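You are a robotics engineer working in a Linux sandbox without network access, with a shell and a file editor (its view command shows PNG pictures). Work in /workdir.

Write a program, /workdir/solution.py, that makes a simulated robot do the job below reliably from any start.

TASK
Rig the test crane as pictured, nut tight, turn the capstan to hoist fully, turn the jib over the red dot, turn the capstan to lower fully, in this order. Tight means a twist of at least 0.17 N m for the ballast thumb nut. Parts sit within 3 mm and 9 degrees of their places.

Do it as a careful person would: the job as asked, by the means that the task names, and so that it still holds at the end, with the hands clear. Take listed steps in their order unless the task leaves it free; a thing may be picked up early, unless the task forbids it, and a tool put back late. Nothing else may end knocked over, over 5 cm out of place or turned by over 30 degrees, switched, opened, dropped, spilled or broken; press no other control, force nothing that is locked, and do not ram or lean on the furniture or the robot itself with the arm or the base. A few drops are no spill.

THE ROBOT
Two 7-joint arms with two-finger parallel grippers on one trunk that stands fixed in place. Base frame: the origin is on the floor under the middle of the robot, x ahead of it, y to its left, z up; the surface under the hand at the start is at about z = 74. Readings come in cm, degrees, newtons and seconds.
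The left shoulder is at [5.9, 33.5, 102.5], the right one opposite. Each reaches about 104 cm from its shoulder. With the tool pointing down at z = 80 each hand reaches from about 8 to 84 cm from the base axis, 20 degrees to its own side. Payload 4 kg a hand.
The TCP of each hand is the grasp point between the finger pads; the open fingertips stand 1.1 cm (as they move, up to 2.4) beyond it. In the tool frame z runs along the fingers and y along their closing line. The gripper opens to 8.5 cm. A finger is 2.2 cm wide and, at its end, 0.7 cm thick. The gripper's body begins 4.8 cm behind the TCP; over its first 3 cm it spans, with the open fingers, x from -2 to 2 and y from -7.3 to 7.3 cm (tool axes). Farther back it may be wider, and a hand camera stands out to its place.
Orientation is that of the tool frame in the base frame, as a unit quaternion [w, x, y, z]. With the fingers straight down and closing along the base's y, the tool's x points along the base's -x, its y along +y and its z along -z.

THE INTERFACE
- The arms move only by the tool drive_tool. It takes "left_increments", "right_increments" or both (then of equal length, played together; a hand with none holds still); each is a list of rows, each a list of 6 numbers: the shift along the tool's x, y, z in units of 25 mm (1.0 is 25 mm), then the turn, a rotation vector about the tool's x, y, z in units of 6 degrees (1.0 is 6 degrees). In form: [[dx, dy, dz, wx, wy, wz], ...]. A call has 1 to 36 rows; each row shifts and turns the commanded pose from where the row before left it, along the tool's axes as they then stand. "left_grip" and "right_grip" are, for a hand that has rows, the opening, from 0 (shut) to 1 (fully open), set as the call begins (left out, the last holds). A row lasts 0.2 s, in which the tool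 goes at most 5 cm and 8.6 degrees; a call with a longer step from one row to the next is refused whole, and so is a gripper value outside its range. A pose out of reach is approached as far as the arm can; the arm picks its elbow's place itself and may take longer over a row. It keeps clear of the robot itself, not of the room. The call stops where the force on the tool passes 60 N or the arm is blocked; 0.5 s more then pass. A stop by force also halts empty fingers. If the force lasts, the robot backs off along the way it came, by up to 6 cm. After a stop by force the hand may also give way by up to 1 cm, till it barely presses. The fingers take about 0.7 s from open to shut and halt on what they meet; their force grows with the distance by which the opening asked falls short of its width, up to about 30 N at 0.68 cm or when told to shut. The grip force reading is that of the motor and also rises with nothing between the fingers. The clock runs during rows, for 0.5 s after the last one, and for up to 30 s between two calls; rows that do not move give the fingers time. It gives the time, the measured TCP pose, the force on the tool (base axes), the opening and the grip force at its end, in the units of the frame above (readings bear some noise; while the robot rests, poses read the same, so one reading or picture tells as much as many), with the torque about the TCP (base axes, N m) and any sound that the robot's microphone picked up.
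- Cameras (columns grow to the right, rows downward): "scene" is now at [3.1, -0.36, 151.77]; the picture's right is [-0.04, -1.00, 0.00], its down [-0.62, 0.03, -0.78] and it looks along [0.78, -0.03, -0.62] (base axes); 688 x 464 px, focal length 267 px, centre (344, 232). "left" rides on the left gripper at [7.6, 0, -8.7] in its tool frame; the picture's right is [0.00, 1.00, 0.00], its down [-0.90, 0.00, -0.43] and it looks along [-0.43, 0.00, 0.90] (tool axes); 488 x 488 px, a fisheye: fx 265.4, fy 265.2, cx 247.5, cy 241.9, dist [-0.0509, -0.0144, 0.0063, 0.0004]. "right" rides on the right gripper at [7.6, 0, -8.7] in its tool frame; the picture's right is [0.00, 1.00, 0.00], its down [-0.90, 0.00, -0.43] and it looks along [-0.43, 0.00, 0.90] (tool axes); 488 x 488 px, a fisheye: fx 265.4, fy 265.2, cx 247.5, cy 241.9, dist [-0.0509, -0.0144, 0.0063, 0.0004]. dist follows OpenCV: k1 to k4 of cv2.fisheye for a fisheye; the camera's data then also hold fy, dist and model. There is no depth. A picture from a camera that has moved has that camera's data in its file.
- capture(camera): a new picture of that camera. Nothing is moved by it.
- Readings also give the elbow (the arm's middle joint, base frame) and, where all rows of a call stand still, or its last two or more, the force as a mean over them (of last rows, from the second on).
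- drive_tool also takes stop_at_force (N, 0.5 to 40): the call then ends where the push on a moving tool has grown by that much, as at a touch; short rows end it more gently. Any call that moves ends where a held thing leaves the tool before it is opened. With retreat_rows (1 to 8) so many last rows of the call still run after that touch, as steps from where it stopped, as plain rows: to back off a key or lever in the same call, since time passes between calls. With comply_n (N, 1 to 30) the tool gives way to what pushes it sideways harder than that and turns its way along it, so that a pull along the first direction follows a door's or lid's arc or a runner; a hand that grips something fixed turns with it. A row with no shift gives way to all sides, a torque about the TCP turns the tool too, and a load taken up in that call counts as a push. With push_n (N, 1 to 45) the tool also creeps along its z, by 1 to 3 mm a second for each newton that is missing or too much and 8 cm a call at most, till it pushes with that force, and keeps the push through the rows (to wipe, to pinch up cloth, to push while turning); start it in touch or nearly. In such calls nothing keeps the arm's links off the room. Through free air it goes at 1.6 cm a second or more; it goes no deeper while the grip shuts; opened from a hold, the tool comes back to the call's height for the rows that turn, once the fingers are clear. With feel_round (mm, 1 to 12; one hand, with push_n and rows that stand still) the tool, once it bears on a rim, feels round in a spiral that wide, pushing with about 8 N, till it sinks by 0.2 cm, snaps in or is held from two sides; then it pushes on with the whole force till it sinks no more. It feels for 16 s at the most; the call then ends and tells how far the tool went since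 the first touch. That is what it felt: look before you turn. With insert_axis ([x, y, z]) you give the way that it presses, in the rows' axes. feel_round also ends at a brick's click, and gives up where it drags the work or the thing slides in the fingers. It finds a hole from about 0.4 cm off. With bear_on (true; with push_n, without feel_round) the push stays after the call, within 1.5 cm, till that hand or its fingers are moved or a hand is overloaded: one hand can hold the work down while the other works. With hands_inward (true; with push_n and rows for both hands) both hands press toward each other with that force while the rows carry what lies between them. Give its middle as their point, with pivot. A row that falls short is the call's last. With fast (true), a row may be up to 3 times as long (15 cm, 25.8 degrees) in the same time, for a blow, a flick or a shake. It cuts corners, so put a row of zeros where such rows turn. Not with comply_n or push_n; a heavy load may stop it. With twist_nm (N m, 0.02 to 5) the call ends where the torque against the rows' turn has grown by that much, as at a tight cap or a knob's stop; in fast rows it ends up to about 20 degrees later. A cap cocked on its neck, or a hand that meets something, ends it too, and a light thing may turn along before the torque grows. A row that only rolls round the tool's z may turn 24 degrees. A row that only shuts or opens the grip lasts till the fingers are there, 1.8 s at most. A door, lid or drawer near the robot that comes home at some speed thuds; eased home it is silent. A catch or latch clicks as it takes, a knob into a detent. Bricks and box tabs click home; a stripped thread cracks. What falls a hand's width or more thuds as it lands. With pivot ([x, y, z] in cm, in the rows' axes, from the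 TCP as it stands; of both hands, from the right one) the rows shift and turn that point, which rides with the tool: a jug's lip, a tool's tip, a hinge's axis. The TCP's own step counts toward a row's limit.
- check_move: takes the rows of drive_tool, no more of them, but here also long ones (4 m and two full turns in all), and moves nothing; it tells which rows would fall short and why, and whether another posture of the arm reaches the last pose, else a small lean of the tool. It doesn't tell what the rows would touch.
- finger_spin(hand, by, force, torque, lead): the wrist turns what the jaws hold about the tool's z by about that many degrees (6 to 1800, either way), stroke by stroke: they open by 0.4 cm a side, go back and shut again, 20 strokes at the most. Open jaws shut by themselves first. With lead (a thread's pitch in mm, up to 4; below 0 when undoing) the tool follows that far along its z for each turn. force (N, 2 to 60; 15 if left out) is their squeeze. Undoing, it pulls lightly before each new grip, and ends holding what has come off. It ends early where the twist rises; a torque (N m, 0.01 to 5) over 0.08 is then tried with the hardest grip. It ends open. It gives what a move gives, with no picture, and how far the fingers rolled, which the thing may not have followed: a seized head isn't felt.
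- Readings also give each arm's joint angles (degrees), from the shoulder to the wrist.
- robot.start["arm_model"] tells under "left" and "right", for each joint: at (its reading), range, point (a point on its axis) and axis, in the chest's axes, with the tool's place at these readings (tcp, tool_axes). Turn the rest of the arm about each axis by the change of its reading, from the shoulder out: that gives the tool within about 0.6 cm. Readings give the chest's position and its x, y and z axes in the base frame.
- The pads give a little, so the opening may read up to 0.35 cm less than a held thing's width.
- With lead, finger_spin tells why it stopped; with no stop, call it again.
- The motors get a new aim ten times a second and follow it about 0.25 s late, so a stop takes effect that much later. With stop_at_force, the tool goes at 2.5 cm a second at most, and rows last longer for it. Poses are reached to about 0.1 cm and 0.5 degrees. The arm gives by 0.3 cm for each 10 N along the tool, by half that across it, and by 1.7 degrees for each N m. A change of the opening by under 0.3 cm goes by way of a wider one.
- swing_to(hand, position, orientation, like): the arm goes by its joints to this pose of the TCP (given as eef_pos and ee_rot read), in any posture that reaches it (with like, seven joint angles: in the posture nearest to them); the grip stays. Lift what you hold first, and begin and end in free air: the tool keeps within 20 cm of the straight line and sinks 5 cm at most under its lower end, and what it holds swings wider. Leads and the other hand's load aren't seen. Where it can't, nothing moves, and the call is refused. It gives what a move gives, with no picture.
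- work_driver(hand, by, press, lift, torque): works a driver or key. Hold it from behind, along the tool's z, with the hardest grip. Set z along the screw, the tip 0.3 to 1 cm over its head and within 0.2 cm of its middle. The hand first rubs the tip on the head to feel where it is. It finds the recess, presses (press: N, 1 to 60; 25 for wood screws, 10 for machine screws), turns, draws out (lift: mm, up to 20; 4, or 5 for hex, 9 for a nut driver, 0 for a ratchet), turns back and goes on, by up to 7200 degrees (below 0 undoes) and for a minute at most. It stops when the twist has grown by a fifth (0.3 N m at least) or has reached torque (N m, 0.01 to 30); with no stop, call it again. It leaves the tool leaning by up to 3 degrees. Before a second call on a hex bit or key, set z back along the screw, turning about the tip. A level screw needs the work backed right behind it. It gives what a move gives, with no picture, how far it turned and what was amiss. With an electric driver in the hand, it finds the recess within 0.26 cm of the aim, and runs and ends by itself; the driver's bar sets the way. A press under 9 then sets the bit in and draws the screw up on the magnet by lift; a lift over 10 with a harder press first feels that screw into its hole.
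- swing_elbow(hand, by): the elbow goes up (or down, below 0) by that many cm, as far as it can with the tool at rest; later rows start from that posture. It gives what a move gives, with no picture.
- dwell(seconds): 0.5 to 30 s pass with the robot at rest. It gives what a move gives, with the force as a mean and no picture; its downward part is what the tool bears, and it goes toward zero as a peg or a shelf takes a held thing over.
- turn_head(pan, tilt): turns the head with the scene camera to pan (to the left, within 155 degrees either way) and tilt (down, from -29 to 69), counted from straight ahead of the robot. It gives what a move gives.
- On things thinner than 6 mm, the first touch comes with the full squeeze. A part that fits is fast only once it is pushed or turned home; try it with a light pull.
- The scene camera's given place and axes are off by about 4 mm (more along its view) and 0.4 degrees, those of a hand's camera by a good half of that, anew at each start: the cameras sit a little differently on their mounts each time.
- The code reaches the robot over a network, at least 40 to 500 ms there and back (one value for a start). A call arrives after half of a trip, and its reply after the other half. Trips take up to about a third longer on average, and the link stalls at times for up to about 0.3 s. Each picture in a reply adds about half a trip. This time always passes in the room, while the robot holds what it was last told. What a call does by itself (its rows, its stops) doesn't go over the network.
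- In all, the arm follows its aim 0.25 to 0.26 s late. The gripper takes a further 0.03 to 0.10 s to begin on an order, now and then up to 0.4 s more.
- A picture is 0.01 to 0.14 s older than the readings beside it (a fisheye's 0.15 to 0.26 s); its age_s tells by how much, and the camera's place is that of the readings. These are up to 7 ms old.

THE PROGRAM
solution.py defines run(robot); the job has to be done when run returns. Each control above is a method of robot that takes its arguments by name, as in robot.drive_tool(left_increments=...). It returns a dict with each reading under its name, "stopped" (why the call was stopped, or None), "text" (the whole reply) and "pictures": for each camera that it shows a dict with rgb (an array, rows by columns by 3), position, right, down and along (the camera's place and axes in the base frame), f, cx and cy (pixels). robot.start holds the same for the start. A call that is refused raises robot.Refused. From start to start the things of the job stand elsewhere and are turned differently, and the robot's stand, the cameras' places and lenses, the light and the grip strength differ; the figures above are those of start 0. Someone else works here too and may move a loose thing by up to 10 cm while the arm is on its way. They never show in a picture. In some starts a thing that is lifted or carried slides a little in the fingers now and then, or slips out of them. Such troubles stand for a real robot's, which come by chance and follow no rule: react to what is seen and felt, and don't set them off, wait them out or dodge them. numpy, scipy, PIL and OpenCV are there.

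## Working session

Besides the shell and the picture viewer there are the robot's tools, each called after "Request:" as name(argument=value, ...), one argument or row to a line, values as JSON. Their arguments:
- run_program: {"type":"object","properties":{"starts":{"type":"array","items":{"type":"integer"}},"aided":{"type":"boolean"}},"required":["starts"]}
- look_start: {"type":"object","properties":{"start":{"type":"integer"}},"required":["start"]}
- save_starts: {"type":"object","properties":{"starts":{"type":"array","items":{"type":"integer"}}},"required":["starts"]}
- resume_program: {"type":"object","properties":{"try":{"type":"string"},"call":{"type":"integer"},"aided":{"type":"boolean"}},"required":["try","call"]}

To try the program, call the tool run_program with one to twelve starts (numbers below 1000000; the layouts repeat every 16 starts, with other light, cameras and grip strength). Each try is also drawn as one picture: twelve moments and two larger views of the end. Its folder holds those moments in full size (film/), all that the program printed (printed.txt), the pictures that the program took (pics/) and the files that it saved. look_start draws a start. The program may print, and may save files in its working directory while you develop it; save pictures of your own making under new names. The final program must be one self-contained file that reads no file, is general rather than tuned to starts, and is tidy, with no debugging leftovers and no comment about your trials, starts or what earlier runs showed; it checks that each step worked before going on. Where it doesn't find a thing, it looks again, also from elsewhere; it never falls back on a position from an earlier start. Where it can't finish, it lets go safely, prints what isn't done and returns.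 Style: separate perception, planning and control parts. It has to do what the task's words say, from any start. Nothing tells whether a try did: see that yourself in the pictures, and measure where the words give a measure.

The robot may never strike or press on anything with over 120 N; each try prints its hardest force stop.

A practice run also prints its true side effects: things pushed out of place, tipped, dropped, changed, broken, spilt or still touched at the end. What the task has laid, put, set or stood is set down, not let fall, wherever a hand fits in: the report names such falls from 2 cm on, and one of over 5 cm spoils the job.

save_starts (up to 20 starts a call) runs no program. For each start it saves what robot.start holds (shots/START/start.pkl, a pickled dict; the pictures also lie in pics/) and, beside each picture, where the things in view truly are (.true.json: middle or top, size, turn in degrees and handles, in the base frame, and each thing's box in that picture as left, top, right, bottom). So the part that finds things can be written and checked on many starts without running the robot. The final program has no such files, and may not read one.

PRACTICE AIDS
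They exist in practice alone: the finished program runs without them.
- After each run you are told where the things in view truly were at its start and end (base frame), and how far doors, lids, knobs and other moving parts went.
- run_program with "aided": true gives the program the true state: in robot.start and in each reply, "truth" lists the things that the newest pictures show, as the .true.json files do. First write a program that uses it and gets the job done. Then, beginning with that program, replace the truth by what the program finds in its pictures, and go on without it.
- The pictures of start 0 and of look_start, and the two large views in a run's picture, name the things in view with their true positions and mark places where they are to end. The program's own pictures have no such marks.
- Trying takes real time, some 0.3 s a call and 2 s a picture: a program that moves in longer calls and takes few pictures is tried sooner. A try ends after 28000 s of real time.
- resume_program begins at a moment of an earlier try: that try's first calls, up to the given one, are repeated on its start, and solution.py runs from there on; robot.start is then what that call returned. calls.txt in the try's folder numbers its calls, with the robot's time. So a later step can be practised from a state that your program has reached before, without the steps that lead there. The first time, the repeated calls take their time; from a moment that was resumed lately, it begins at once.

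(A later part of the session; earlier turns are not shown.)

```bash
cd /workdir && cat src/g_job.py
```

```text
# =============================================================================
# The job: finding the crane, fetching and fitting the parts, and working the crane.
# =============================================================================

CLOSE_UP, OVERVIEW = 20, 28
SLAB_SEATED = 0.65
NUT_PITCH_MM = 1.0
NUT_TORQUES = (0.24, 0.24, 0.24, 0.21, 0.21, 0.19, 0.19)
CAPSTAN_TRAVEL, HOOK_LOWERED, HOOK_HOISTED = 300, -1.92, 5.93


def find_fixtures(bench):
    """With both arms out of the way, find the crane, the dot, the board and the leaflet from the head."""
    for arm in (bench.left, bench.right):
        arm.rise_clear()
        arm.reset_posture()
    for pan, tilt in ((0, 48), (-12, 40), (12, 55), (-30, 48), (30, 48)):
        bench.world = find_world(bench.body.look(pan, tilt)) or bench.world
        if bench.world and bench.world.leaflet:
            return
    if not bench.world:
        raise Setback("the crane, its red dot or the parts board doesn't show")


def calibrate(bench):
    """Measure the fixtures exactly, and with them how the cameras sit on the hands."""
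    world, left, right = bench.world, bench.left, bench.right
    views = []
    for yaw, distance in ((0, 30), (-90, 24), (90, 26), (160, 21)):
        views += bench.views(right, apply(world.crane.pose, (-4, 0, 4)), 2, distance, yaw=yaw)
    if len(views) < 4:
        raise Setback("the right hand can't look at the crane")
    crane = refind(world.crane, views[:1], [], 2, 2).thing
    crane, = adjust([crane], [slack(0.6, 0.01, 0.03, 1)], views, [], (8, 6, 4, 3, 2, 2), right.mount)
    if judge(crane, views, []).rim < 0.4:
        raise Setback("the crane doesn't show clearly")
    world.crane, world.site = crane, Thing(SITE, crane.pose)
    world.dot = refind(world.dot, views, [crane], 2, 0).thing

    views = [view for yaw in (-70, 70) for view in bench.views(left, world.board.middle + Z, 2, 30, yaw=yaw)]
    if len(views) < 2:
        raise Setback("the left hand can't look at the board")
    board = refind(world.board, views[:1], [crane], 2, 2).thing
    world.board, _ = adjust([board, crane], [slack(0.6, 0.01, 0.03, 1), slack(0.03, 0.01, 0.03, 0.1)],
                            views, [], (8, 6, 4, 3, 2, 2), left.mount)
    if world.leaflet:
        foot = apply(world.leaflet.pose, (LEAFLET.bounds.low[0] - 3, 0, 3))
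        match = refind(world.leaflet, bench.views(left, foot, 1, 32, 40) + views, [crane], 3, 4)
        world.leaflet = match.thing if match.rim > 0.3 else world.leaflet
    world.doubt = 0.0


def check_crane(bench, views):
    """Measure the crane again in these views; if it isn't there, find it from the head. A few views place
    its pivot less well than the many before them, so a slight shift is mostly put down to them."""
    world = bench.world
    match = refind(world.crane, views, [], 1.5, 6) if views else None
    if match and match.rim > 0.3 and match.colour > 0.6:
        shift = match.thing.pose[:3, 3] - world.crane.pose[:3, 3]
        return world.move_crane(shifted(match.thing.pose, -0.8 * shift * (np.linalg.norm(shift) < 0.3)))
    bench.empty_hand()
    found = find_fixture(world.crane.shape, bench.body.look(0, 48), world.crane.pose[2, 3], [])
    if found and level_distance(found.middle, world.crane.middle) > 1.5:
        world.move_crane(found.pose)
    raise Setback("the crane doesn't show where it stood")


class Fetcher:
    """Finds the loose parts and brings them into the right hand."""

    def __init__(self, bench):
        self.bench, self.world = bench, bench.world
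        self.last_seen, self.mistaken = self.world.board.middle, []

    def missing(self):
        """The shapes of the parts that are neither fitted nor known to lie somewhere."""
        shapes = [fitting.shape for fitting in FITTINGS[len(self.world.fitted):]]
        for part in self.world.loose:
            if part.shape in shapes:
                shapes.remove(part.shape)
        return shapes

    def arms_for(self, spot):
        """Both arms, the better one for a spot first: the right one as far as it reaches with ease."""
        arms = [self.bench.right, self.bench.left]
        right, left = (level_distance(spot, arm.limb.shoulder) for arm in arms)
        return arms if right < max(66, left) else arms[::-1]

    def search(self, is_done, slant):
        """Look over the table, outward from where a part was last seen."""
        bench, world, views = self.bench, self.world, []
        cells, cell = search_cells(world), np.r_[self.last_seen[:2], TABLE + 1]

        def nearer_arm(spot):
            return min((bench.left, bench.right), key=lambda arm: level_distance(spot, arm.limb.shoulder))

        def note(parts):
            world.loose += [part for part in parts
                            if part and sum(level_distance(part.middle, spot) < 1.5 for spot in self.mistaken) < 2]

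        while cells and not is_done():
            cell[2] = world.ground(cell + 9 * Z)[0] + 1
            for view in bench.views(nearer_arm(cell), cell, 1, OVERVIEW, slant):
                views = [view, *views[:7]]
                note(scan_colours(view, cell, 13, world, self.missing()))
                if STACK in self.missing():
                    note([find_stack(views, cell, 15, world)])
            cells.sort(key=lambda spot: level_distance(spot, self.last_seen) + 0.2 * level_distance(spot, cell)
                       + 10 * (nearer_arm(spot) is not bench.working))
            cell = cells.pop(0)

    def find(self, shape):
        """The nearest loose part of that shape. Those not known are searched for, at last also where
        another part was seen that looks like it."""
        for slant in (26, 40, 15):
            self.search(lambda: shape not in self.missing(), slant)
            known = [part for part in self.world.loose if part.shape is shape]
            if known:
                return min(known, key=lambda part: level_distance(part.middle, self.bench.right.limb.shoulder))
            self.world.loose = [part for part in self.world.loose if part.shape not in lookalikes(shape)]
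            self.mistaken = []
        raise Failure(f"the {shape.name} is nowhere to be seen")

    def inspect(self, arm, part):
        """The part as it shows from close by; None if the arm can't look at it."""
        self.last_seen = part.middle
        views = self.bench.views(arm, part.middle, 2, CLOSE_UP)
        if len(views) < (2 if part.shape is STACK else 1):
            return None
        self.world.loose.remove(part)
        seen = examine(part, views, self.world)
        if not seen:
            self.mistaken.append(part.middle)
            raise Setback(f"the {part.shape.name} isn't where it was seen")
        self.world.loose.append(seen)
        if seen.shape is not part.shape:
            raise Setback(f"what was taken for the {part.shape.name} is the {seen.shape.name}")
        return seen

    def pick(self, arm, part, grasp, onward=()):
        """Take the part with this hold. False if the arm has no way to it, or none onward."""
        way = self.bench.way(arm, backed(grasp.station, 4), grasp.opening, [grasp.station, *onward])
        if not way:
            return False
        arm.travel(way, grasp.opening)
        self.world.loose.remove(part)
        view, others = arm.look(), self.world.fixtures() + self.world.loose
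        match = judge(adjust([part], [slack(0.1, 0.03, 0.3, 1)], [view], others, (3, 2))[0], [view], others)
        if match.shown > 0.4 and (match.colour < 0.3 or match.rim < 0.2):
            raise Setback(f"the {part.shape.name} has been moved")
        arm.settle(backed(grasp.station, 3), 0.1)
        if arm.feel(grasp.station, 4.0, 0.4) and not arm.is_at(grasp.station, 0.35, 3):
            raise Setback(f"the fingers met something on their way to the {part.shape.name}")
        miss = apply(inverse(arm.tool), grasp.station[:3]) * (1, 0, 1)
        try:
            arm.grip(Thing(part.shape, shifted(grasp.held.pose, miss)), grasp.width)
        except Setback:
            self.mistaken.append(part.middle)
            raise
        return True

    def take(self, part, fitting):
        """Take a part for its fitting, if it stands upright and the right hand can get at it."""
        arm = self.bench.right
        if part.tilt > 8 or not self.world.lies_level(part):
            return False
        holds = grasps(fitting_options(part, fitting), self.bench.room(arm, part))
        return any(self.pick(arm, part, grasp) for grasp in holds[:6])

    def relay(self, arm, part):
        """Move a part to a free spot near the right hand, standing it up on the way."""
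        fitting = next(fitting for fitting in FITTINGS if fitting.shape is part.shape)
        plans = relays(part, self.bench.room(arm, part), stages(self.world, part),
                       lambda placed: next_strain(placed, fitting, self.bench.right.limb))
        for grasp, placing in plans:
            onward = [offset(grasp.station, 7 * Z), *by_plumb(grasp.station, placing), offset(placing, 7 * Z), placing]
            if self.pick(arm, part, grasp, onward):
                try:
                    for station in onward[1:-2]:
                        self.bench.go(arm, station)
                    self.bench.set_down(arm, placing)
                finally:
                    self.last_seen = arm.station[:3]
                return True
        return False

    def advance(self, fitting):
        """Take a part for its fitting, or else bring it nearer to that, or else move a neighbour out of the
        fingers' way. True once it is in the right hand."""
        spot = self.find(fitting.shape).middle
        for part in self.world.parts_near(spot):
            for arm in self.arms_for(part.middle):
                seen = self.inspect(arm, part)
                if seen and seen.shape is fitting.shape and arm is self.bench.right and self.take(seen, fitting):
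                    return True
                if seen and self.relay(arm, seen):
                    return False
                part = seen or part
        self.bench.park()
        for part in self.world.parts_near(spot)[:1]:
            self.world.loose.remove(part)
        self.mistaken.append(spot)
        raise Setback(f"neither hand can get at the {fitting.shape.name}")

    def fetch(self, fitting):
        """Ends with the part in the right hand, held as its fitting needs it."""
        def attempt(_):
            if not any(self.advance(fitting) for _ in range(4)):
                self.bench.park()
                raise Setback(f"the right hand can't take the {fitting.shape.name} as it stands")

        try:
            self.bench.persist(attempt, 10)
        except Setback as setback:
            raise Failure(setback) from None


def nominal_hold(fitting):
    """The part in the tool's frame when it is held just as planned, and its width between the pads."""
    frame, width = grip_frame(fitting.shape, fitting.yaw)
    return Thing(fitting.shape, inverse(frame)), width


class Fitter:
    """Puts parts on the crane with the right hand."""

    def __init__(self, bench, fetcher):
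        self.bench, self.world, self.arm, self.fetcher = bench, bench.world, bench.right, fetcher
        self.may_be_on = False

    def seat(self, fitting, held):
        """The station at which a part so held is at its home."""
        return self.arm.limb.station(self.world.on_crane(fitting.part).pose @ inverse(held.pose))

    def peg_top(self, fitting):
        return self.world.on_crane(fitting.part).pose[:3, 3] + Z * (fitting.lead_in + 0.5)

    def check_hold(self, fitting, view, planned):
        """See how the part sits in the fingers; if it has slid far, it has to be taken afresh."""
        match = fit_held(planned, view, [self.world.crane])
        view.in_front.append(Thing(planned.shape, view.carrier @ match.thing.pose))
        self.arm.held = match.thing
        slid = np.linalg.norm(match.thing.middle - planned.middle)
        tipped = angle_between(match.thing.pose[:3, 2], planned.pose[:3, 2])
        askew = self.arm.width > nominal_hold(fitting)[1] + 0.17
        if match.rim < 0.25 or slid > 0.7 or tipped > 7 or askew:
            raise Setback(f"the {planned.shape.name} has slid in the fingers")

    def line_up(self, fitting):
        """Bring the held part over its peg, by what the camera shows of both."""
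        planned = self.arm.held
        views = self.bench.views(self.arm, self.peg_top(fitting), 1, CLOSE_UP + 2,
                                 yaw=self.seat(fitting, planned)[5])
        for view in views:
            self.check_hold(fitting, view, planned)
        check_crane(self.bench, views)
        self.bench.go(self.arm, offset(self.seat(fitting, self.arm.held), Z * (fitting.lead_in + 1.2)))
        self.check_hold(fitting, self.arm.look(), planned)

    def lower(self, seat, force=4.0):
        """Lower the part straight down till it bears. Gives its height over its home."""
        station = self.arm.station
        self.arm.feel(np.r_[station[:2], seat[2] - 0.4, station[3:]], force)
        return self.arm.station[2] - seat[2]

    def slide_home(self, fitting, seat):
        """Work a slab that has found the stud down over the pins."""
        for yaw in (0, 0, 1.5, -1.5, 3, -3, 5, -5):
            self.arm.ease()
            self.arm.drive(self.arm.path([np.r_[self.arm.station[:3] + 0.25 * Z, seat[3:5], seat[5] + yaw]]))
            if self.lower(seat, 6.0) < SLAB_SEATED:
                return True
        return False

    def start_thread(self, fitting, seat):
        """Give the nut half a turn on the stud; it has caught if it then resists a light pull."""
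        arm = self.arm
        axis, start = apply(arm.tool, arm.held.pose[:3, 3]), arm.station
        arm.drive([swung(start, axis, -angle) for angle in np.arange(7.5, 181, 7.5)], push_n=3)
        arm.ease()
        if arm.resists_pull(0.45):
            return True
        arm.drive(arm.path([offset(arm.station, 0.3 * Z), offset(start, 0.6 * Z)]))
        return False

    def press_home(self, fitting, seat, clicks):
        """Press the part, harder once it gives, till one more click than these is heard. One that goes down
        in silence has to resist a pull; if it comes up, it is pressed once more where the peg has led it."""
        arm = self.arm
        for again in (False, True):
            if again:
                self.lower(seat)
            for force in (7, 12, 18):
                arm.press(force)
                if self.bench.body.clicks > clicks:
                    return True
                if arm.station[2] - seat[2] > fitting.lead_in - 0.12:
                    return False
            if arm.station[2] - seat[2] < 0.3 and arm.resists_pull(fitting.lead_in + 0.5):
                return True
        return False

    def engage(self, fitting, seat):
        """Lower the part from over its peg. True if it went on."""
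        clicks = self.bench.body.clicks
        gap = self.lower(seat)
        if fitting.shape is SLAB:
            return gap < SLAB_SEATED or gap < fitting.lead_in - 0.4 and self.slide_home(fitting, seat)
        if fitting.shape is NUT:
            return gap < fitting.lead_in + 0.08 and self.start_thread(fitting, seat)
        return self.press_home(fitting, seat, clicks)

    def insert(self, fitting):
        """Feel for the peg, in small hops round where it was seen."""
        seat = self.seat(fitting, self.arm.held)
        for hop in hops():
            over = offset(seat, hop + Z * (fitting.lead_in + 0.35))
            if self.arm.station[2] < over[2]:
                self.arm.drive(self.arm.path([np.r_[self.arm.station[:2], over[2], self.arm.station[3:]]], 1.0))
            self.arm.settle(over)
            if self.engage(fitting, seat):
                return
        raise Setback(f"the {fitting.shape.name} didn't find its peg")

    def retake(self, fitting, gap):
        """Grip a part that sits on its peg, and go on with it."""
        held, width = nominal_hold(fitting)
        seat = self.seat(fitting, held)
        self.bench.go(self.arm, offset(seat, Z * (gap + 4)), width + 1.0)
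        self.arm.settle(offset(seat, Z * (gap + 3)))
        self.arm.feel(offset(seat, Z * gap))
        self.may_be_on = False
        self.arm.grip(held, width)
        self.may_be_on = True
        if fitting.shape is NUT and gap < fitting.lead_in - 0.3:
            return
        if not self.engage(fitting, seat):
            self.insert(fitting)

    def tighten(self, fitting):
        """Run the nut down with the fingers and make it tight. Fingers that slip on it are asked for less."""
        arm, (held, _) = self.arm, nominal_hold(fitting)
        seat = self.seat(fitting, held)
        for turns, torque in zip(itertools.count(0, 2), NUT_TORQUES):
            arm.settle(offset(seat, Z * max(0, 0.4 - turns * NUT_PITCH_MM / 10)))
            if arm.spin(720, NUT_PITCH_MM, torque):
                return
        raise Setback("the thumb nut doesn't get tight")

    def gap_on_peg(self, fitting):
        """How far above its home the part is seen to sit on its peg; None if it isn't there."""
        views = self.bench.views(self.arm, self.peg_top(fitting), 2, CLOSE_UP)
        if not views:
            raise Setback("the right hand can't look at the crane")
        home = self.world.on_crane(fitting.part)
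        for view in views:
            view.in_front.append(home)
        check_crane(self.bench, views)
        for view in views:
            view.in_front.remove(home)
        return gap_over_home(fitting.part, fitting.lead_in, views, self.world)

    def fit(self, fitting):
        """One attempt at a step of the rigging. If an earlier one may have left the part on its peg, it
        looks there first."""
        gap = self.gap_on_peg(fitting) if self.may_be_on else None
        if gap is None:
            self.may_be_on = False
            self.fetcher.fetch(fitting)
            try:
                self.line_up(fitting)
                self.may_be_on = True
                self.insert(fitting)
            finally:
                self.fetcher.last_seen = self.arm.station[:3]
        else:
            self.retake(fitting, gap)
        self.arm.release(0.8)
        if fitting.shape is NUT:
            self.tighten(fitting)
        self.arm.withdraw(4.5)
        gap = self.gap_on_peg(fitting)
        if gap is None or gap > 0.3:
            raise Setback(f"the {fitting.shape.name} doesn't sit at its home")
        self.world.add_fitted(fitting.part)
        self.may_be_on = False


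class Operator:
    """Works the rigged crane with the right hand."""

    def __init__(self, bench):
        self.bench, self.world, self.arm = bench, bench.world, bench.right

    def look_over(self):
        """Measure the crane and the dot again."""
        world = self.world
        views = self.bench.views(self.arm, apply(world.crane.pose, (-2, 0, 5.5)), 2, CLOSE_UP + 4)
        check_crane(self.bench, views)
        match = refind(world.dot, views, [world.crane, Thing(TRACKS, world.site.pose)], 0.6, 0)
        if match.shown > 0.5 and match.rim > 0.5:
            world.dot = match.thing

    def hook_height(self):
        middle = apply(self.world.crane.pose, (JIB_REACH, 0, (HOOK_LOWERED + HOOK_HOISTED) / 2))
        for distance in (24, 30):
            views = self.bench.views(self.arm, middle, 2, distance, 50)
            height = hook_height(views, self.world) if views else None
            if height is not None:
                return height
        raise Setback("the hook block doesn't show")

    def come_down(self, station, opening):
        """Bring the open fingers down round something on the crane."""
        self.bench.go(self.arm, offset(station, 4 * Z), opening)
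        self.arm.settle(offset(station, 2.5 * Z))
        if self.arm.feel(station, 4.0, 0.4):
            raise Setback("the fingers met the crane")
        self.arm.settle(station)

    def turn_capstan(self, sense, angle):
        """Turn the knob with a light grip, stroke by stroke, up to its stop, which is about that far off."""
        arm, knob = self.arm, FITTINGS[-1]
        held, width = nominal_hold(knob)
        middle = arm.limb.station(self.world.on_crane(knob.part).pose @ inverse(held.pose))
        middle[5] = arm.limb.easy_yaw(tool_at(middle))
        while angle > -30:
            stroke = min(180, angle + 30)
            start = offset(middle, yaw=-sense * stroke / 2)
            self.come_down(start, width + 1.2)
            arm.set_fingers(width - 0.22)
            if arm.width < width - 0.15:
                raise Setback("the fingers missed the capstan knob")
            arm.ease()
            brisk, start = float(np.clip(angle - 20, 0, stroke)), arm.station
            stopped = brisk > 0 and arm.drive(between(start, offset(start, yaw=sense * brisk), 1, 6), twist_nm=0.15)
            if not stopped and brisk < stroke:
                stopped = arm.drive(between(arm.station, offset(start, yaw=sense * stroke), 1, 1.5), twist_nm=0.07)
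            angle -= abs(arm.station[5] - start[5]) if stopped else stroke
            arm.release(1.0)
            arm.withdraw(3)
            if stopped:
                return angle < 20
        return True

    def wind(self, end):
        """Turn the capstan till the hook block is at this end of its travel. Clockwise hoists."""
        sense, at_stop = -1 if end == HOOK_HOISTED else 1, False
        for _ in range(5):
            self.look_over()
            angle = sense * (self.hook_height() - end) / (HOOK_HOISTED - HOOK_LOWERED) * CAPSTAN_TRAVEL
            if at_stop and angle < 18:
                return
            at_stop = self.turn_capstan(sense, max(angle, 0))
        raise Setback("the hook block doesn't come to the end of its travel")

    def way_to_dot(self):
        """The angle by which the jib is seen to be short of the red dot."""
        self.look_over()
        crane = self.world.crane.pose
        return wrap(heading(self.world.dot.middle - crane[:3, 3]) - heading(crane[:3, 0]))

    def slew(self):
        """Turn the jib, by the ballast, till it stands over the red dot."""
        arm, world = self.arm, self.world
        for _ in range(4):
            angle, pivot = self.way_to_dot(), world.crane.pose[:3, 3]
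            if abs(angle) < 2:
                return
            ballast, (_, width) = world.on_crane(FITTINGS[1].part), grip_frame(SLAB, 0)
            stations = [arm.limb.station(ballast.pose @ grip_frame(SLAB, yaw)[0]) for yaw in (0, 180)]
            self.come_down(min(stations, key=lambda station: arm.limb.strain(station)
                               + arm.limb.strain(swung(station, pivot, angle))), width + 1.6)
            arm.grip(Thing(SLAB, inverse(arm.tool) @ ballast.pose), width)
            arm.ease()
            start, turns = arm.station, np.linspace(0, angle, 2 + int(abs(angle) / 3))[1:]
            arm.drive([swung(start, pivot, part) for part in turns], stop_at_force=15)
            world.move_crane(nudged(world.crane.pose, np.r_[0, 0, 0, 0, 0, arm.station[5] - start[5]]))
            arm.release(1.4)
            arm.withdraw(5)
        raise Setback("the jib doesn't come over the red dot")


def job(bench):
    """Do the job; gives the name of each step before it is begun."""
    yield "finding the crane"
    bench.persist(lambda _: find_fixtures(bench), 2)
    bench.persist(lambda _: calibrate(bench), 3)
    fetcher = Fetcher(bench)
    bench.persist(lambda _: fetcher.search(lambda: not fetcher.missing(), 26), 3)
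    fitter = Fitter(bench, fetcher)
    for fitting in FITTINGS:
        yield f"fitting the {fitting.shape.name}"
        bench.persist(lambda _: fitter.fit(fitting), 8)
    operator = Operator(bench)
    for _ in range(3):
        yield "hoisting"
        bench.persist(lambda _: operator.wind(HOOK_HOISTED), 3)
        yield "turning the jib"
        bench.persist(lambda _: operator.slew(), 3)
        yield "lowering"
        bench.persist(lambda _: operator.wind(HOOK_LOWERED), 3)
        if abs(bench.persist(lambda _: operator.way_to_dot(), 3)) < 5:
            return
    raise Failure("the jib doesn't stay over the red dot")


def run(robot):
    bench, step = Bench(robot), None
    try:
        for step in job(bench):
            print(f"Now {step}.")
        print("The crane is rigged and tested.")
    except (Setback, Failure) as trouble:
        print(f"Not done: {step} and all after it, since {trouble}.")
    bench.retire()
```

```bash
cd /workdir && cat dev/t_site.py && cat src/d_world.py && cat dev/ed.py
```

```text
"""which resting poses on and round the crane can be relayed"""
from lib import *
import sys
rng=np.random.default_rng(int(sys.argv[1]))
limbs=[Limb(np.array([5.9,-33.5,102.5])),Limb(np.array([5.9,33.5,102.5]))]
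def mk(piv,k):
    c=pose((*piv,80.68),turn(Z*-90)); w=World(Thing(CRANE,c),Thing(DOT,c@pose((-7.4,12.85,-5.38))),Thing(BOARD,pose((piv[0]+3.5,piv[1]+32,74))),Thing(LEAFLET,pose((piv[0]+31,piv[1]+17,74)))); w.doubt=0
    for f in FITTINGS[:k]: w.add_fitted(f.part)
    return w
def sample():
    while True:
        k=rng.integers(8); f=FITTINGS[k]; sh=f.shape; piv=(rng.choice([57.5,62.5]),rng.choice([-12.5,-17.5,-22.5,-27.5])); w=mk(piv,k)
        for _ in range(20):
            p=apply(w.site.pose,(rng.uniform(-20,12),rng.uniform(-13,14),0)); g=w.ground(np.r_[p[:2],82 if rng.random()<.85 else 75])[0]
            up=sh.rests[rng.integers(len(sh.rests))] if rng.random()<.6 else Z
            part=Thing(sh,laid(sh,turn(Z*rng.uniform(0,360))@turn(swing_onto(up,Z)),p+Z*10,p,g))
            cl=apply(part.pose,sh.cloud)
            if w.lies_level(part) and not any(s.contains(apply(inverse(t.pose),cl),-.05).any() for t in w.fixtures()+w.details() for s in t.shape.solids):
                w.loose=[part]; return w,part,f,piv,k
if __name__=='__main__':
  t0=time.time()
  while time.time()-t0<float(sys.argv[2]):
    w,part,f,piv,k0=sample(); ok=None; why=[]; loc=apply(inverse(w.site.pose),part.middle)
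    if loc[0]>5: continue
    for k,l in enumerate(limbs):
        t1=time.time(); room=Room(w,l,[]); start=np.array([34,42*(2*k-1),104,0,0,0.]); eyes=[]
        for _ in range(2):
            s=next(viewpoints(room,start,hand(1.0),part.middle,CLOSE_UP,26,eyes),None)
            if s is not None: eyes.append((tool_at(s)@NOMINAL_MOUNT)[:3,3]); start=s
        why.append(len(eyes))
        if len(eyes)<(2 if part.shape is STACK else 1): continue
        free=Room(w,l,[],part)
        for i,(g,pl) in enumerate(relays(part,free,stages(w,part),lambda q:0)):
            if any(room.routes(start,backed(g.station,4),hand(1.0,g.opening),hand(g.opening))):
                up=offset(g.station,7*Z); load=hand(g.width,held=g.held)
                out=all(free.is_free(s,load,-0.05,0) for s in between(offset(g.station,.5*Z),up,.5,6))
                ok=(k,i,round(float(g.cost),1),round(lean_of(g.station)),'%.0fs'%(time.time()-t1),'' if out else 'BLOCKED_UP'); break
            why.append('r')
        if ok: break
    print('OK' if ok else 'NO',part.shape.name.split()[-1],*np.round(loc,1),'tilt %.0f'%part.tilt,'yaw',round(wrap(heading(part.pose[:3,0])+90)),round(wrap(heading(part.pose[:3,2])+90)),ok,why[:4],flush=True)


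# =============================================================================
# Perception: what stands where on the table.
# =============================================================================


class World:
    """The things found so far. The fitted parts are posed in the crane's frame, the loose ones in the
    base frame. doubt is how far the fixtures may be off."""

    def __init__(self, crane, dot, board, leaflet):
        self.crane, self.dot, self.board, self.leaflet = crane, dot, board, leaflet
        self.site = Thing(SITE, crane.pose)
        self.fitted, self.loose, self.doubt = [], [], 1.5

    def move_crane(self, frame):
        """The jib turns by itself, but the site shifts with it."""
        shift = frame[:3, 3] - self.crane.pose[:3, 3]
        self.site, self.dot = (Thing(thing.shape, shifted(thing.pose, shift)) for thing in (self.site, self.dot))
        self.crane = Thing(self.crane.shape, frame)

    def add_fitted(self, part):
        self.fitted.append(part)
        solids = [*self.crane.shape.solids, *(Placed(part.pose, solid) for solid in part.shape.solids)]
        self.crane = Thing(Shape(CRANE.name, solids, CRANE.spacing, *CRANE.cues), self.crane.pose)

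    def on_crane(self, thing):
        return Thing(thing.shape, self.crane.pose @ thing.pose)

    def fixtures(self):
        return [thing for thing in (self.crane, self.site, self.board, self.leaflet) if thing]

    def details(self):
        return [Thing(ROPE, self.crane.pose), Thing(BOARD_PINS, self.board.pose)]

    def clutter(self, colour=""):
        """What could be taken for a part of that colour; not the plain surfaces that one may lie on."""
        known = [Thing(CRANE if colour == "green" else WORKS, self.crane.pose), self.leaflet, *self.details(),
                 *map(self.on_crane, self.fitted)]
        if colour == "red":
            known.append(Thing(DOT_SURROUND, self.dot.pose))
        elif colour != "yellow":
            known.append(Thing(TRACKS, self.site.pose))
        return [thing for thing in known if thing]

    def parts_near(self, spot):
        """The loose parts within a hand's width of a spot, nearest first."""
        return sorted((part for part in self.loose if level_distance(part.middle, spot) < 7.5),
                      key=lambda part: level_distance(part.middle, spot))

    def ground(self, points):
        """Height of the surface under each point."""
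        points = np.atleast_2d(points)
        heights = np.full(len(points), TABLE)
        for thing in (self.board, self.site, self.crane):
            slab = thing.shape.solids[0]
            local = apply(inverse(thing.pose), points)
            over = ((local[:, :2] > slab.low[:2]) & (local[:, :2] < slab.high[:2])).all(1)
            if thing is self.crane:
                over &= local[:, 2] > -1
            heights[over] = thing.pose[2, 3] + slab.high[2]
        return heights

    def ground_seen(self, eye, spot):
        """Height of the surface on which a small thing lies that shows toward the spot."""
        line = eye + np.outer((TABLE + 1 + np.arange(8, -0.1, -0.2) - eye[2]) / (spot[2] - eye[2]), spot - eye)
        heights = self.ground(line)
        return heights[np.argmax(line[:, 2] <= heights + 1.1)]

    def has_room_for(self, part):
        """Whether the part's middle is outside all that stands there already."""
        return not any(solid.contains(apply(inverse(thing.pose), part.middle))
                       for thing in self.fixtures() for solid in thing.shape.solids)

    def lies_level(self, part):
        """Whether the part's foot is on one surface, not across an edge."""
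        corners = part.corners
        foot = corners[corners[:, 2] < corners[:, 2].min() + 0.9]
        return np.ptp(self.ground(np.r_[foot, [part.middle]])) < 0.1


def laid(shape, rotation, eye, toward, ground):
    """The shape so turned, lying on the ground with its mark on the sight line from the eye."""
    lift = -((shape.corners - shape.mark) @ rotation[2]).min()
    mark = eye + (toward - eye) * (ground + lift - eye[2]) / (toward[2] - eye[2])
    return pose(mark - rotation @ shape.mark, rotation)


def resting_turns(shape, spacing=15):
    for up in shape.rests:
        if abs(up[2]) > 0.999:
            period = shape.period
        else:
            period = 180 if shape is SLAB else 360
        yield [turn(Z * yaw) @ turn(swing_onto(up, Z)) for yaw in range(0, max(period, 1), spacing)]


def guesses(shapes, view, spot, ground, others, eye):
    """Resting poses of the shapes near a spot that fit the view, best first."""
    found = []
    for shape in shapes:
        for turns in resting_turns(shape):
            poses = [laid(shape, rotation, eye, spot, ground) for rotation in turns]
            poses, scores = slide(shape, poses, view, others, shape.play)
            peaks = (scores >= np.roll(scores, 1)) & (scores >= np.roll(scores, -1))
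            found += [(Thing(shape, poses[i]), scores[i]) for i in np.flatnonzero(peaks)]
    return [thing for thing, _ in sorted(found, key=lambda pair: -pair[1])]


def refind(thing, views, others, span, swing):
    """A level thing, looked for within a span of its pose and within a swing of its heading."""
    turned = [thing.moved(np.r_[0, 0, 0, 0, 0, yaw]).pose for yaw in np.arange(-swing, swing + 0.1, 2.0)]
    poses, scores = slide(thing.shape, turned, views[0], others, span)
    best, = adjust([Thing(thing.shape, poses[scores.argmax()])], [slack(1, 0.01, 0.01, 3)], views, others, (5, 3, 2))
    return judge(best, views, others)


def find_fixture(shape, view, height, others, centre=(65, 0), span=55):
    """A level thing whose origin is at that height, within a span of the centre; None if it doesn't show."""
    matches = []
    coloured = shape.patches[shape.colours == shape.cues[0], 0].mean(0)
    for spot, area in blobs(view, shape.cues[0], centre, span, height + coloured[2], others)[:3]:
        if area > 2 * shape.radius:
            for guess in guesses([shape], view, spot, height + shape.bounds.low[2], others, spot + 100 * Z)[:2]:
                matches.append(refind(guess, [view], others, 3, 8))
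    matches = [match for match in matches if match.rim > 0.3]
    return max(matches, key=lambda match: match.score).thing if matches else None


def find_world(view):
    """The fixtures in a picture of the whole table; None unless it shows those that the job needs."""
    crane = find_fixture(CRANE, view, TABLE + DECK_HEIGHT, [])
    if not crane:
        return None
    dot = find_fixture(DOT, view, TABLE + PLATE_HEIGHT, [crane], crane.pose[:3, 3], JIB_REACH + 2)
    board = find_fixture(BOARD, view, TABLE, [crane])
    if not dot or not board:
        return None
    return World(crane, dot, board, find_fixture(LEAFLET, view, TABLE, [crane, board, Thing(SITE, crane.pose)]))


def fit_part(guess, views, world, others):
    """The guess made exact. It is kept level unless it lies across an edge or clearly leans."""
    ground = world.ground(guess.middle)[0]
    guess = Thing(guess.shape, shifted(guess.pose, Z * (ground - guess.corners[:, 2].min())))
    level, = adjust([guess], [slack(0.6, 0.1, 0.3, 10)], views, others, (5, 3, 2))
    free, = adjust([level], [slack(0.6, 0.5, 12, 10)], views, others, (4, 4, 3, 2))
    level, free = judge(level, views, others), judge(free, views, others)
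    margin = 0.1 if world.lies_level(level.thing) else 0.0
    return free if free.score > level.score + margin * abs(level.score) else level


def fit_propped(match, views, world, others):
    """A match for a part that is propped up on something, if that fits clearly better than the one given."""
    ground, fits = world.ground(match.thing.middle)[0], []
    for axis in ring(6):
        start = match.thing.moved(np.r_[0, 0, 0, 25 * axis])
        start = Thing(start.shape, shifted(start.pose, Z * (ground - start.corners[:, 2].min())))
        fit, = adjust([start], [slack(0.6, 0.5, 12, 10)], views, others, (6, 4, 4, 3, 2))
        fits.append(judge(fit, views, others))
    best = max(fits, key=lambda fit: fit.score)
    return best if best.score > match.score + 0.15 * abs(match.score) + 1 else match


def merit(match):
    """A match's score; where the pictures leave a doubt, a part is taken to stand the right way up."""
    return match.score + 0.05 * abs(match.score) * (match.thing.tilt < 30)


def is_convincing(match, world):
    return (match.shown > 0.6 and min(match.colour, match.rim) > 0.4 and min(match.colour, 0.8) + match.rim > 1.2
            and world.has_room_for(match.thing))


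def recognise(shapes, views, spot, world, others, earlier=()):
    """The part that best explains what the first view shows toward a spot; earlier ones are tried too."""
    ground = world.ground_seen(views[0].eye, spot)
    tried = [*guesses(shapes, views[0], spot, ground, others, views[0].eye)[:6], *earlier]
    return max((fit_part(guess, views, world, others) for guess in tried), key=merit)


# The colours that give parts away: the parts that have them, and the patch's least and greatest area.
GIVEAWAYS = {"yellow": ((SLAB, NUT), 0.8, 70), "green": ((HOOD, CAB), 1.5, 70), "red": ((KNOB,), 2, 25),
             "roof": ((CAB,), 5, 18)}


def lookalikes(shape):
    return next((shapes for shapes, _, _ in GIVEAWAYS.values() if shape in shapes), (shape,))


def scan_colours(view, centre, span, world, wanted):
    """Coloured parts not yet known, within a span of the centre, of the wanted kinds or like them."""
    found = []
    for colour, (shapes, least, most) in GIVEAWAYS.items():
        tried = []
        while set(shapes) & set(wanted) and len(tried) < 8:
            known = world.loose + found
            patches = blobs(view, colour, centre, span, TABLE + 1.5, world.clutter(colour) + known)
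            spots = [spot for spot, area in patches
                     if least < area < most and all(level_distance(spot, old) > 1 for old in tried)]
            if not spots:
                break
            tried.append(spots[0])
            match = recognise(shapes, [view], spots[0], world, world.fixtures() + known)
            is_new = all(level_distance(match.thing.middle, part.middle) > 1.5 for part in known)
            if is_new and is_convincing(match, world):
                found.append(match.thing)
    return found


def find_stack(views, centre, span, world):
    """The exhaust stack within a span of the centre, or None. It mirrors what is round it, so only its dark
    tip gives it away; the tip's height tells whether it stands."""
    first, others, matches = views[0], world.fixtures() + world.loose, []
    tips = specks(views, centre, span, world.clutter() + world.loose)
    standing = [(tip, height) for tip in tips for height in tip[2] - world.ground(tip) if 2.3 < height < 4.4]
    lying = [(tip, height) for tip in tips for height in tip[2] - np.unique(world.ground(tip + 2.2 * ring(8)))
             if 0.2 < height < 1.5]
    for tip, height in standing[:3] + lying[:3]:
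        witnesses = sorted((view for view in views if is_witness(view, tip, first) and view.sees(tip[None], others)[0]),
                           key=lambda view: np.linalg.norm(view.eye - tip))
        tried = [guess for guess in guesses([STACK], first, tip, tip[2] - height, others, first.eye)
                 if (guess.tilt < 45) == (height > 2)]
        matches += [fit_part(guess, [first, *witnesses[:2]], world, others) for guess in tried[:3]]
    matches = [match for match in matches if match.score > 1.5 and match.colour > 0.6 and match.shown > 0.6
               and match.rim > (0.3 if match.thing.tilt < 45 else 0.45)]
    return max(matches, key=merit).thing if matches else None


def examine(part, views, world):
    """What close views show where a part was seen, exactly; None if they show no part there."""
    if part.shape is STACK:
        return find_stack(views, part.mark, 4, world)
    match = recognise(lookalikes(part.shape), views, part.middle, world, world.fixtures() + world.loose, [part])
    if match.rim < 0.7:
        match = fit_propped(match, views, world, world.fixtures() + world.loose)
    return match.thing if is_convincing(match, world) else None


def fit_held(held, view, others):
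    """A part as it really sits in the fingers, which leave it free to slide and tip only along their pads.
    One view hardly tells a shift to the side from sinking: a small one is taken as the first, a large one
    as the second."""
    tool = view.carrier

    def fit(start, sideways, sinking, tipping):
        spread = np.array([sideways, 0.03, sinking, 0.3, tipping, 0.3])
        thing, = adjust([Thing(held.shape, tool @ start)], [spread], [view], others, (6, 4, 3, 2), axes=tool[:3, :3])
        return replace(judge(thing, [view], others), thing=Thing(held.shape, inverse(tool) @ thing.pose))

    match, sunk = fit(held.pose, 0.2, 0.1, 0.3), fit(shifted(held.pose, 0.4 * Z), 0.03, 0.3, 0.3)
    if sunk.thing.middle[2] > held.middle[2] + 0.27 and sunk.score > match.score - 0.05 * abs(match.score):
        match = sunk
    tipped = fit(match.thing.pose, 0.1, 0.1, 4.0)
    return tipped if tipped.score > match.score + 0.1 * abs(match.score) + 0.3 else match


def fit_on_peg(part, lead_in, views, world):
    """The best match for a part at its home on the crane, or up to its lead-in above that."""
    others = world.fixtures()
    home = world.on_crane(part)
    fits = [adjust([home.moved(np.r_[0, 0, gap, 0, 0, 0])], [slack(0.1, 0.2, 1.5, 2)], views, others, (4, 3, 2))[0]
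            for gap in np.arange(0, lead_in + 0.2, 0.4)]
    return max((judge(fit, views, others) for fit in fits), key=lambda match: match.score)


def gap_over_home(part, lead_in, views, world):
    """How far above its home a part sits on its peg; None if it isn't there. A slab has to show very
    clearly, as the one under it looks much the same."""
    match = fit_on_peg(part, lead_in, views, world)
    error = match.thing.middle - world.on_crane(part).middle
    shows = match.colour > 0.45 and match.rim > 0.35 and (part.shape is not SLAB or match.colour + match.rim > 1.45)
    return max(0.0, error[2]) if shows and np.hypot(*error[:2]) < 0.4 and error[2] > -0.35 else None


def hook_height(views, world):
    """How high over the deck the hook block hangs; None if it doesn't show."""
    hook = Thing(HOOK, world.crane.pose @ pose((JIB_REACH, 0, 0)))
    others = [Thing(TRACKS, world.site.pose), world.crane]
    offsets = np.concatenate([grid(0.3, 0.1) + Z * height for height in np.arange(-2.6, 6.7, 0.1)])
    best = None
    for height in np.arange(-2, 6.1, 2.0):
        near = offsets[np.abs(offsets[:, 2] - height) <= 1] - Z * height
        there = shifted(hook.pose, Z * height)
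        scores = sum(rate(HOOK, there[None], view, others, near)[0][0] for view in views)
        match = judge(Thing(HOOK, shifted(there, near[scores.argmax()])), views, others)
        best = match if best is None or match.score > best.score else best
    return best.thing.pose[2, 3] - world.crane.pose[2, 3] if best.colour > 0.5 else None
def sub(path, old, new):
    path='/workdir/src/'+path; s=open(path).read()
    assert s.count(old)==1, (path, s.count(old), old[:70])
    open(path,'w').write(s.replace(old,new))
def cut(path, a, b, new):
    """replace from marker a up to (not including) marker b"""
    path='/workdir/src/'+path; s=open(path).read()
    assert s.count(a)==1, (path, s.count(a), a)
    i=s.index(a); j=s.index(b,i+1) if b else len(s)
    open(path,'w').write(s[:i]+new+s[j:])
```

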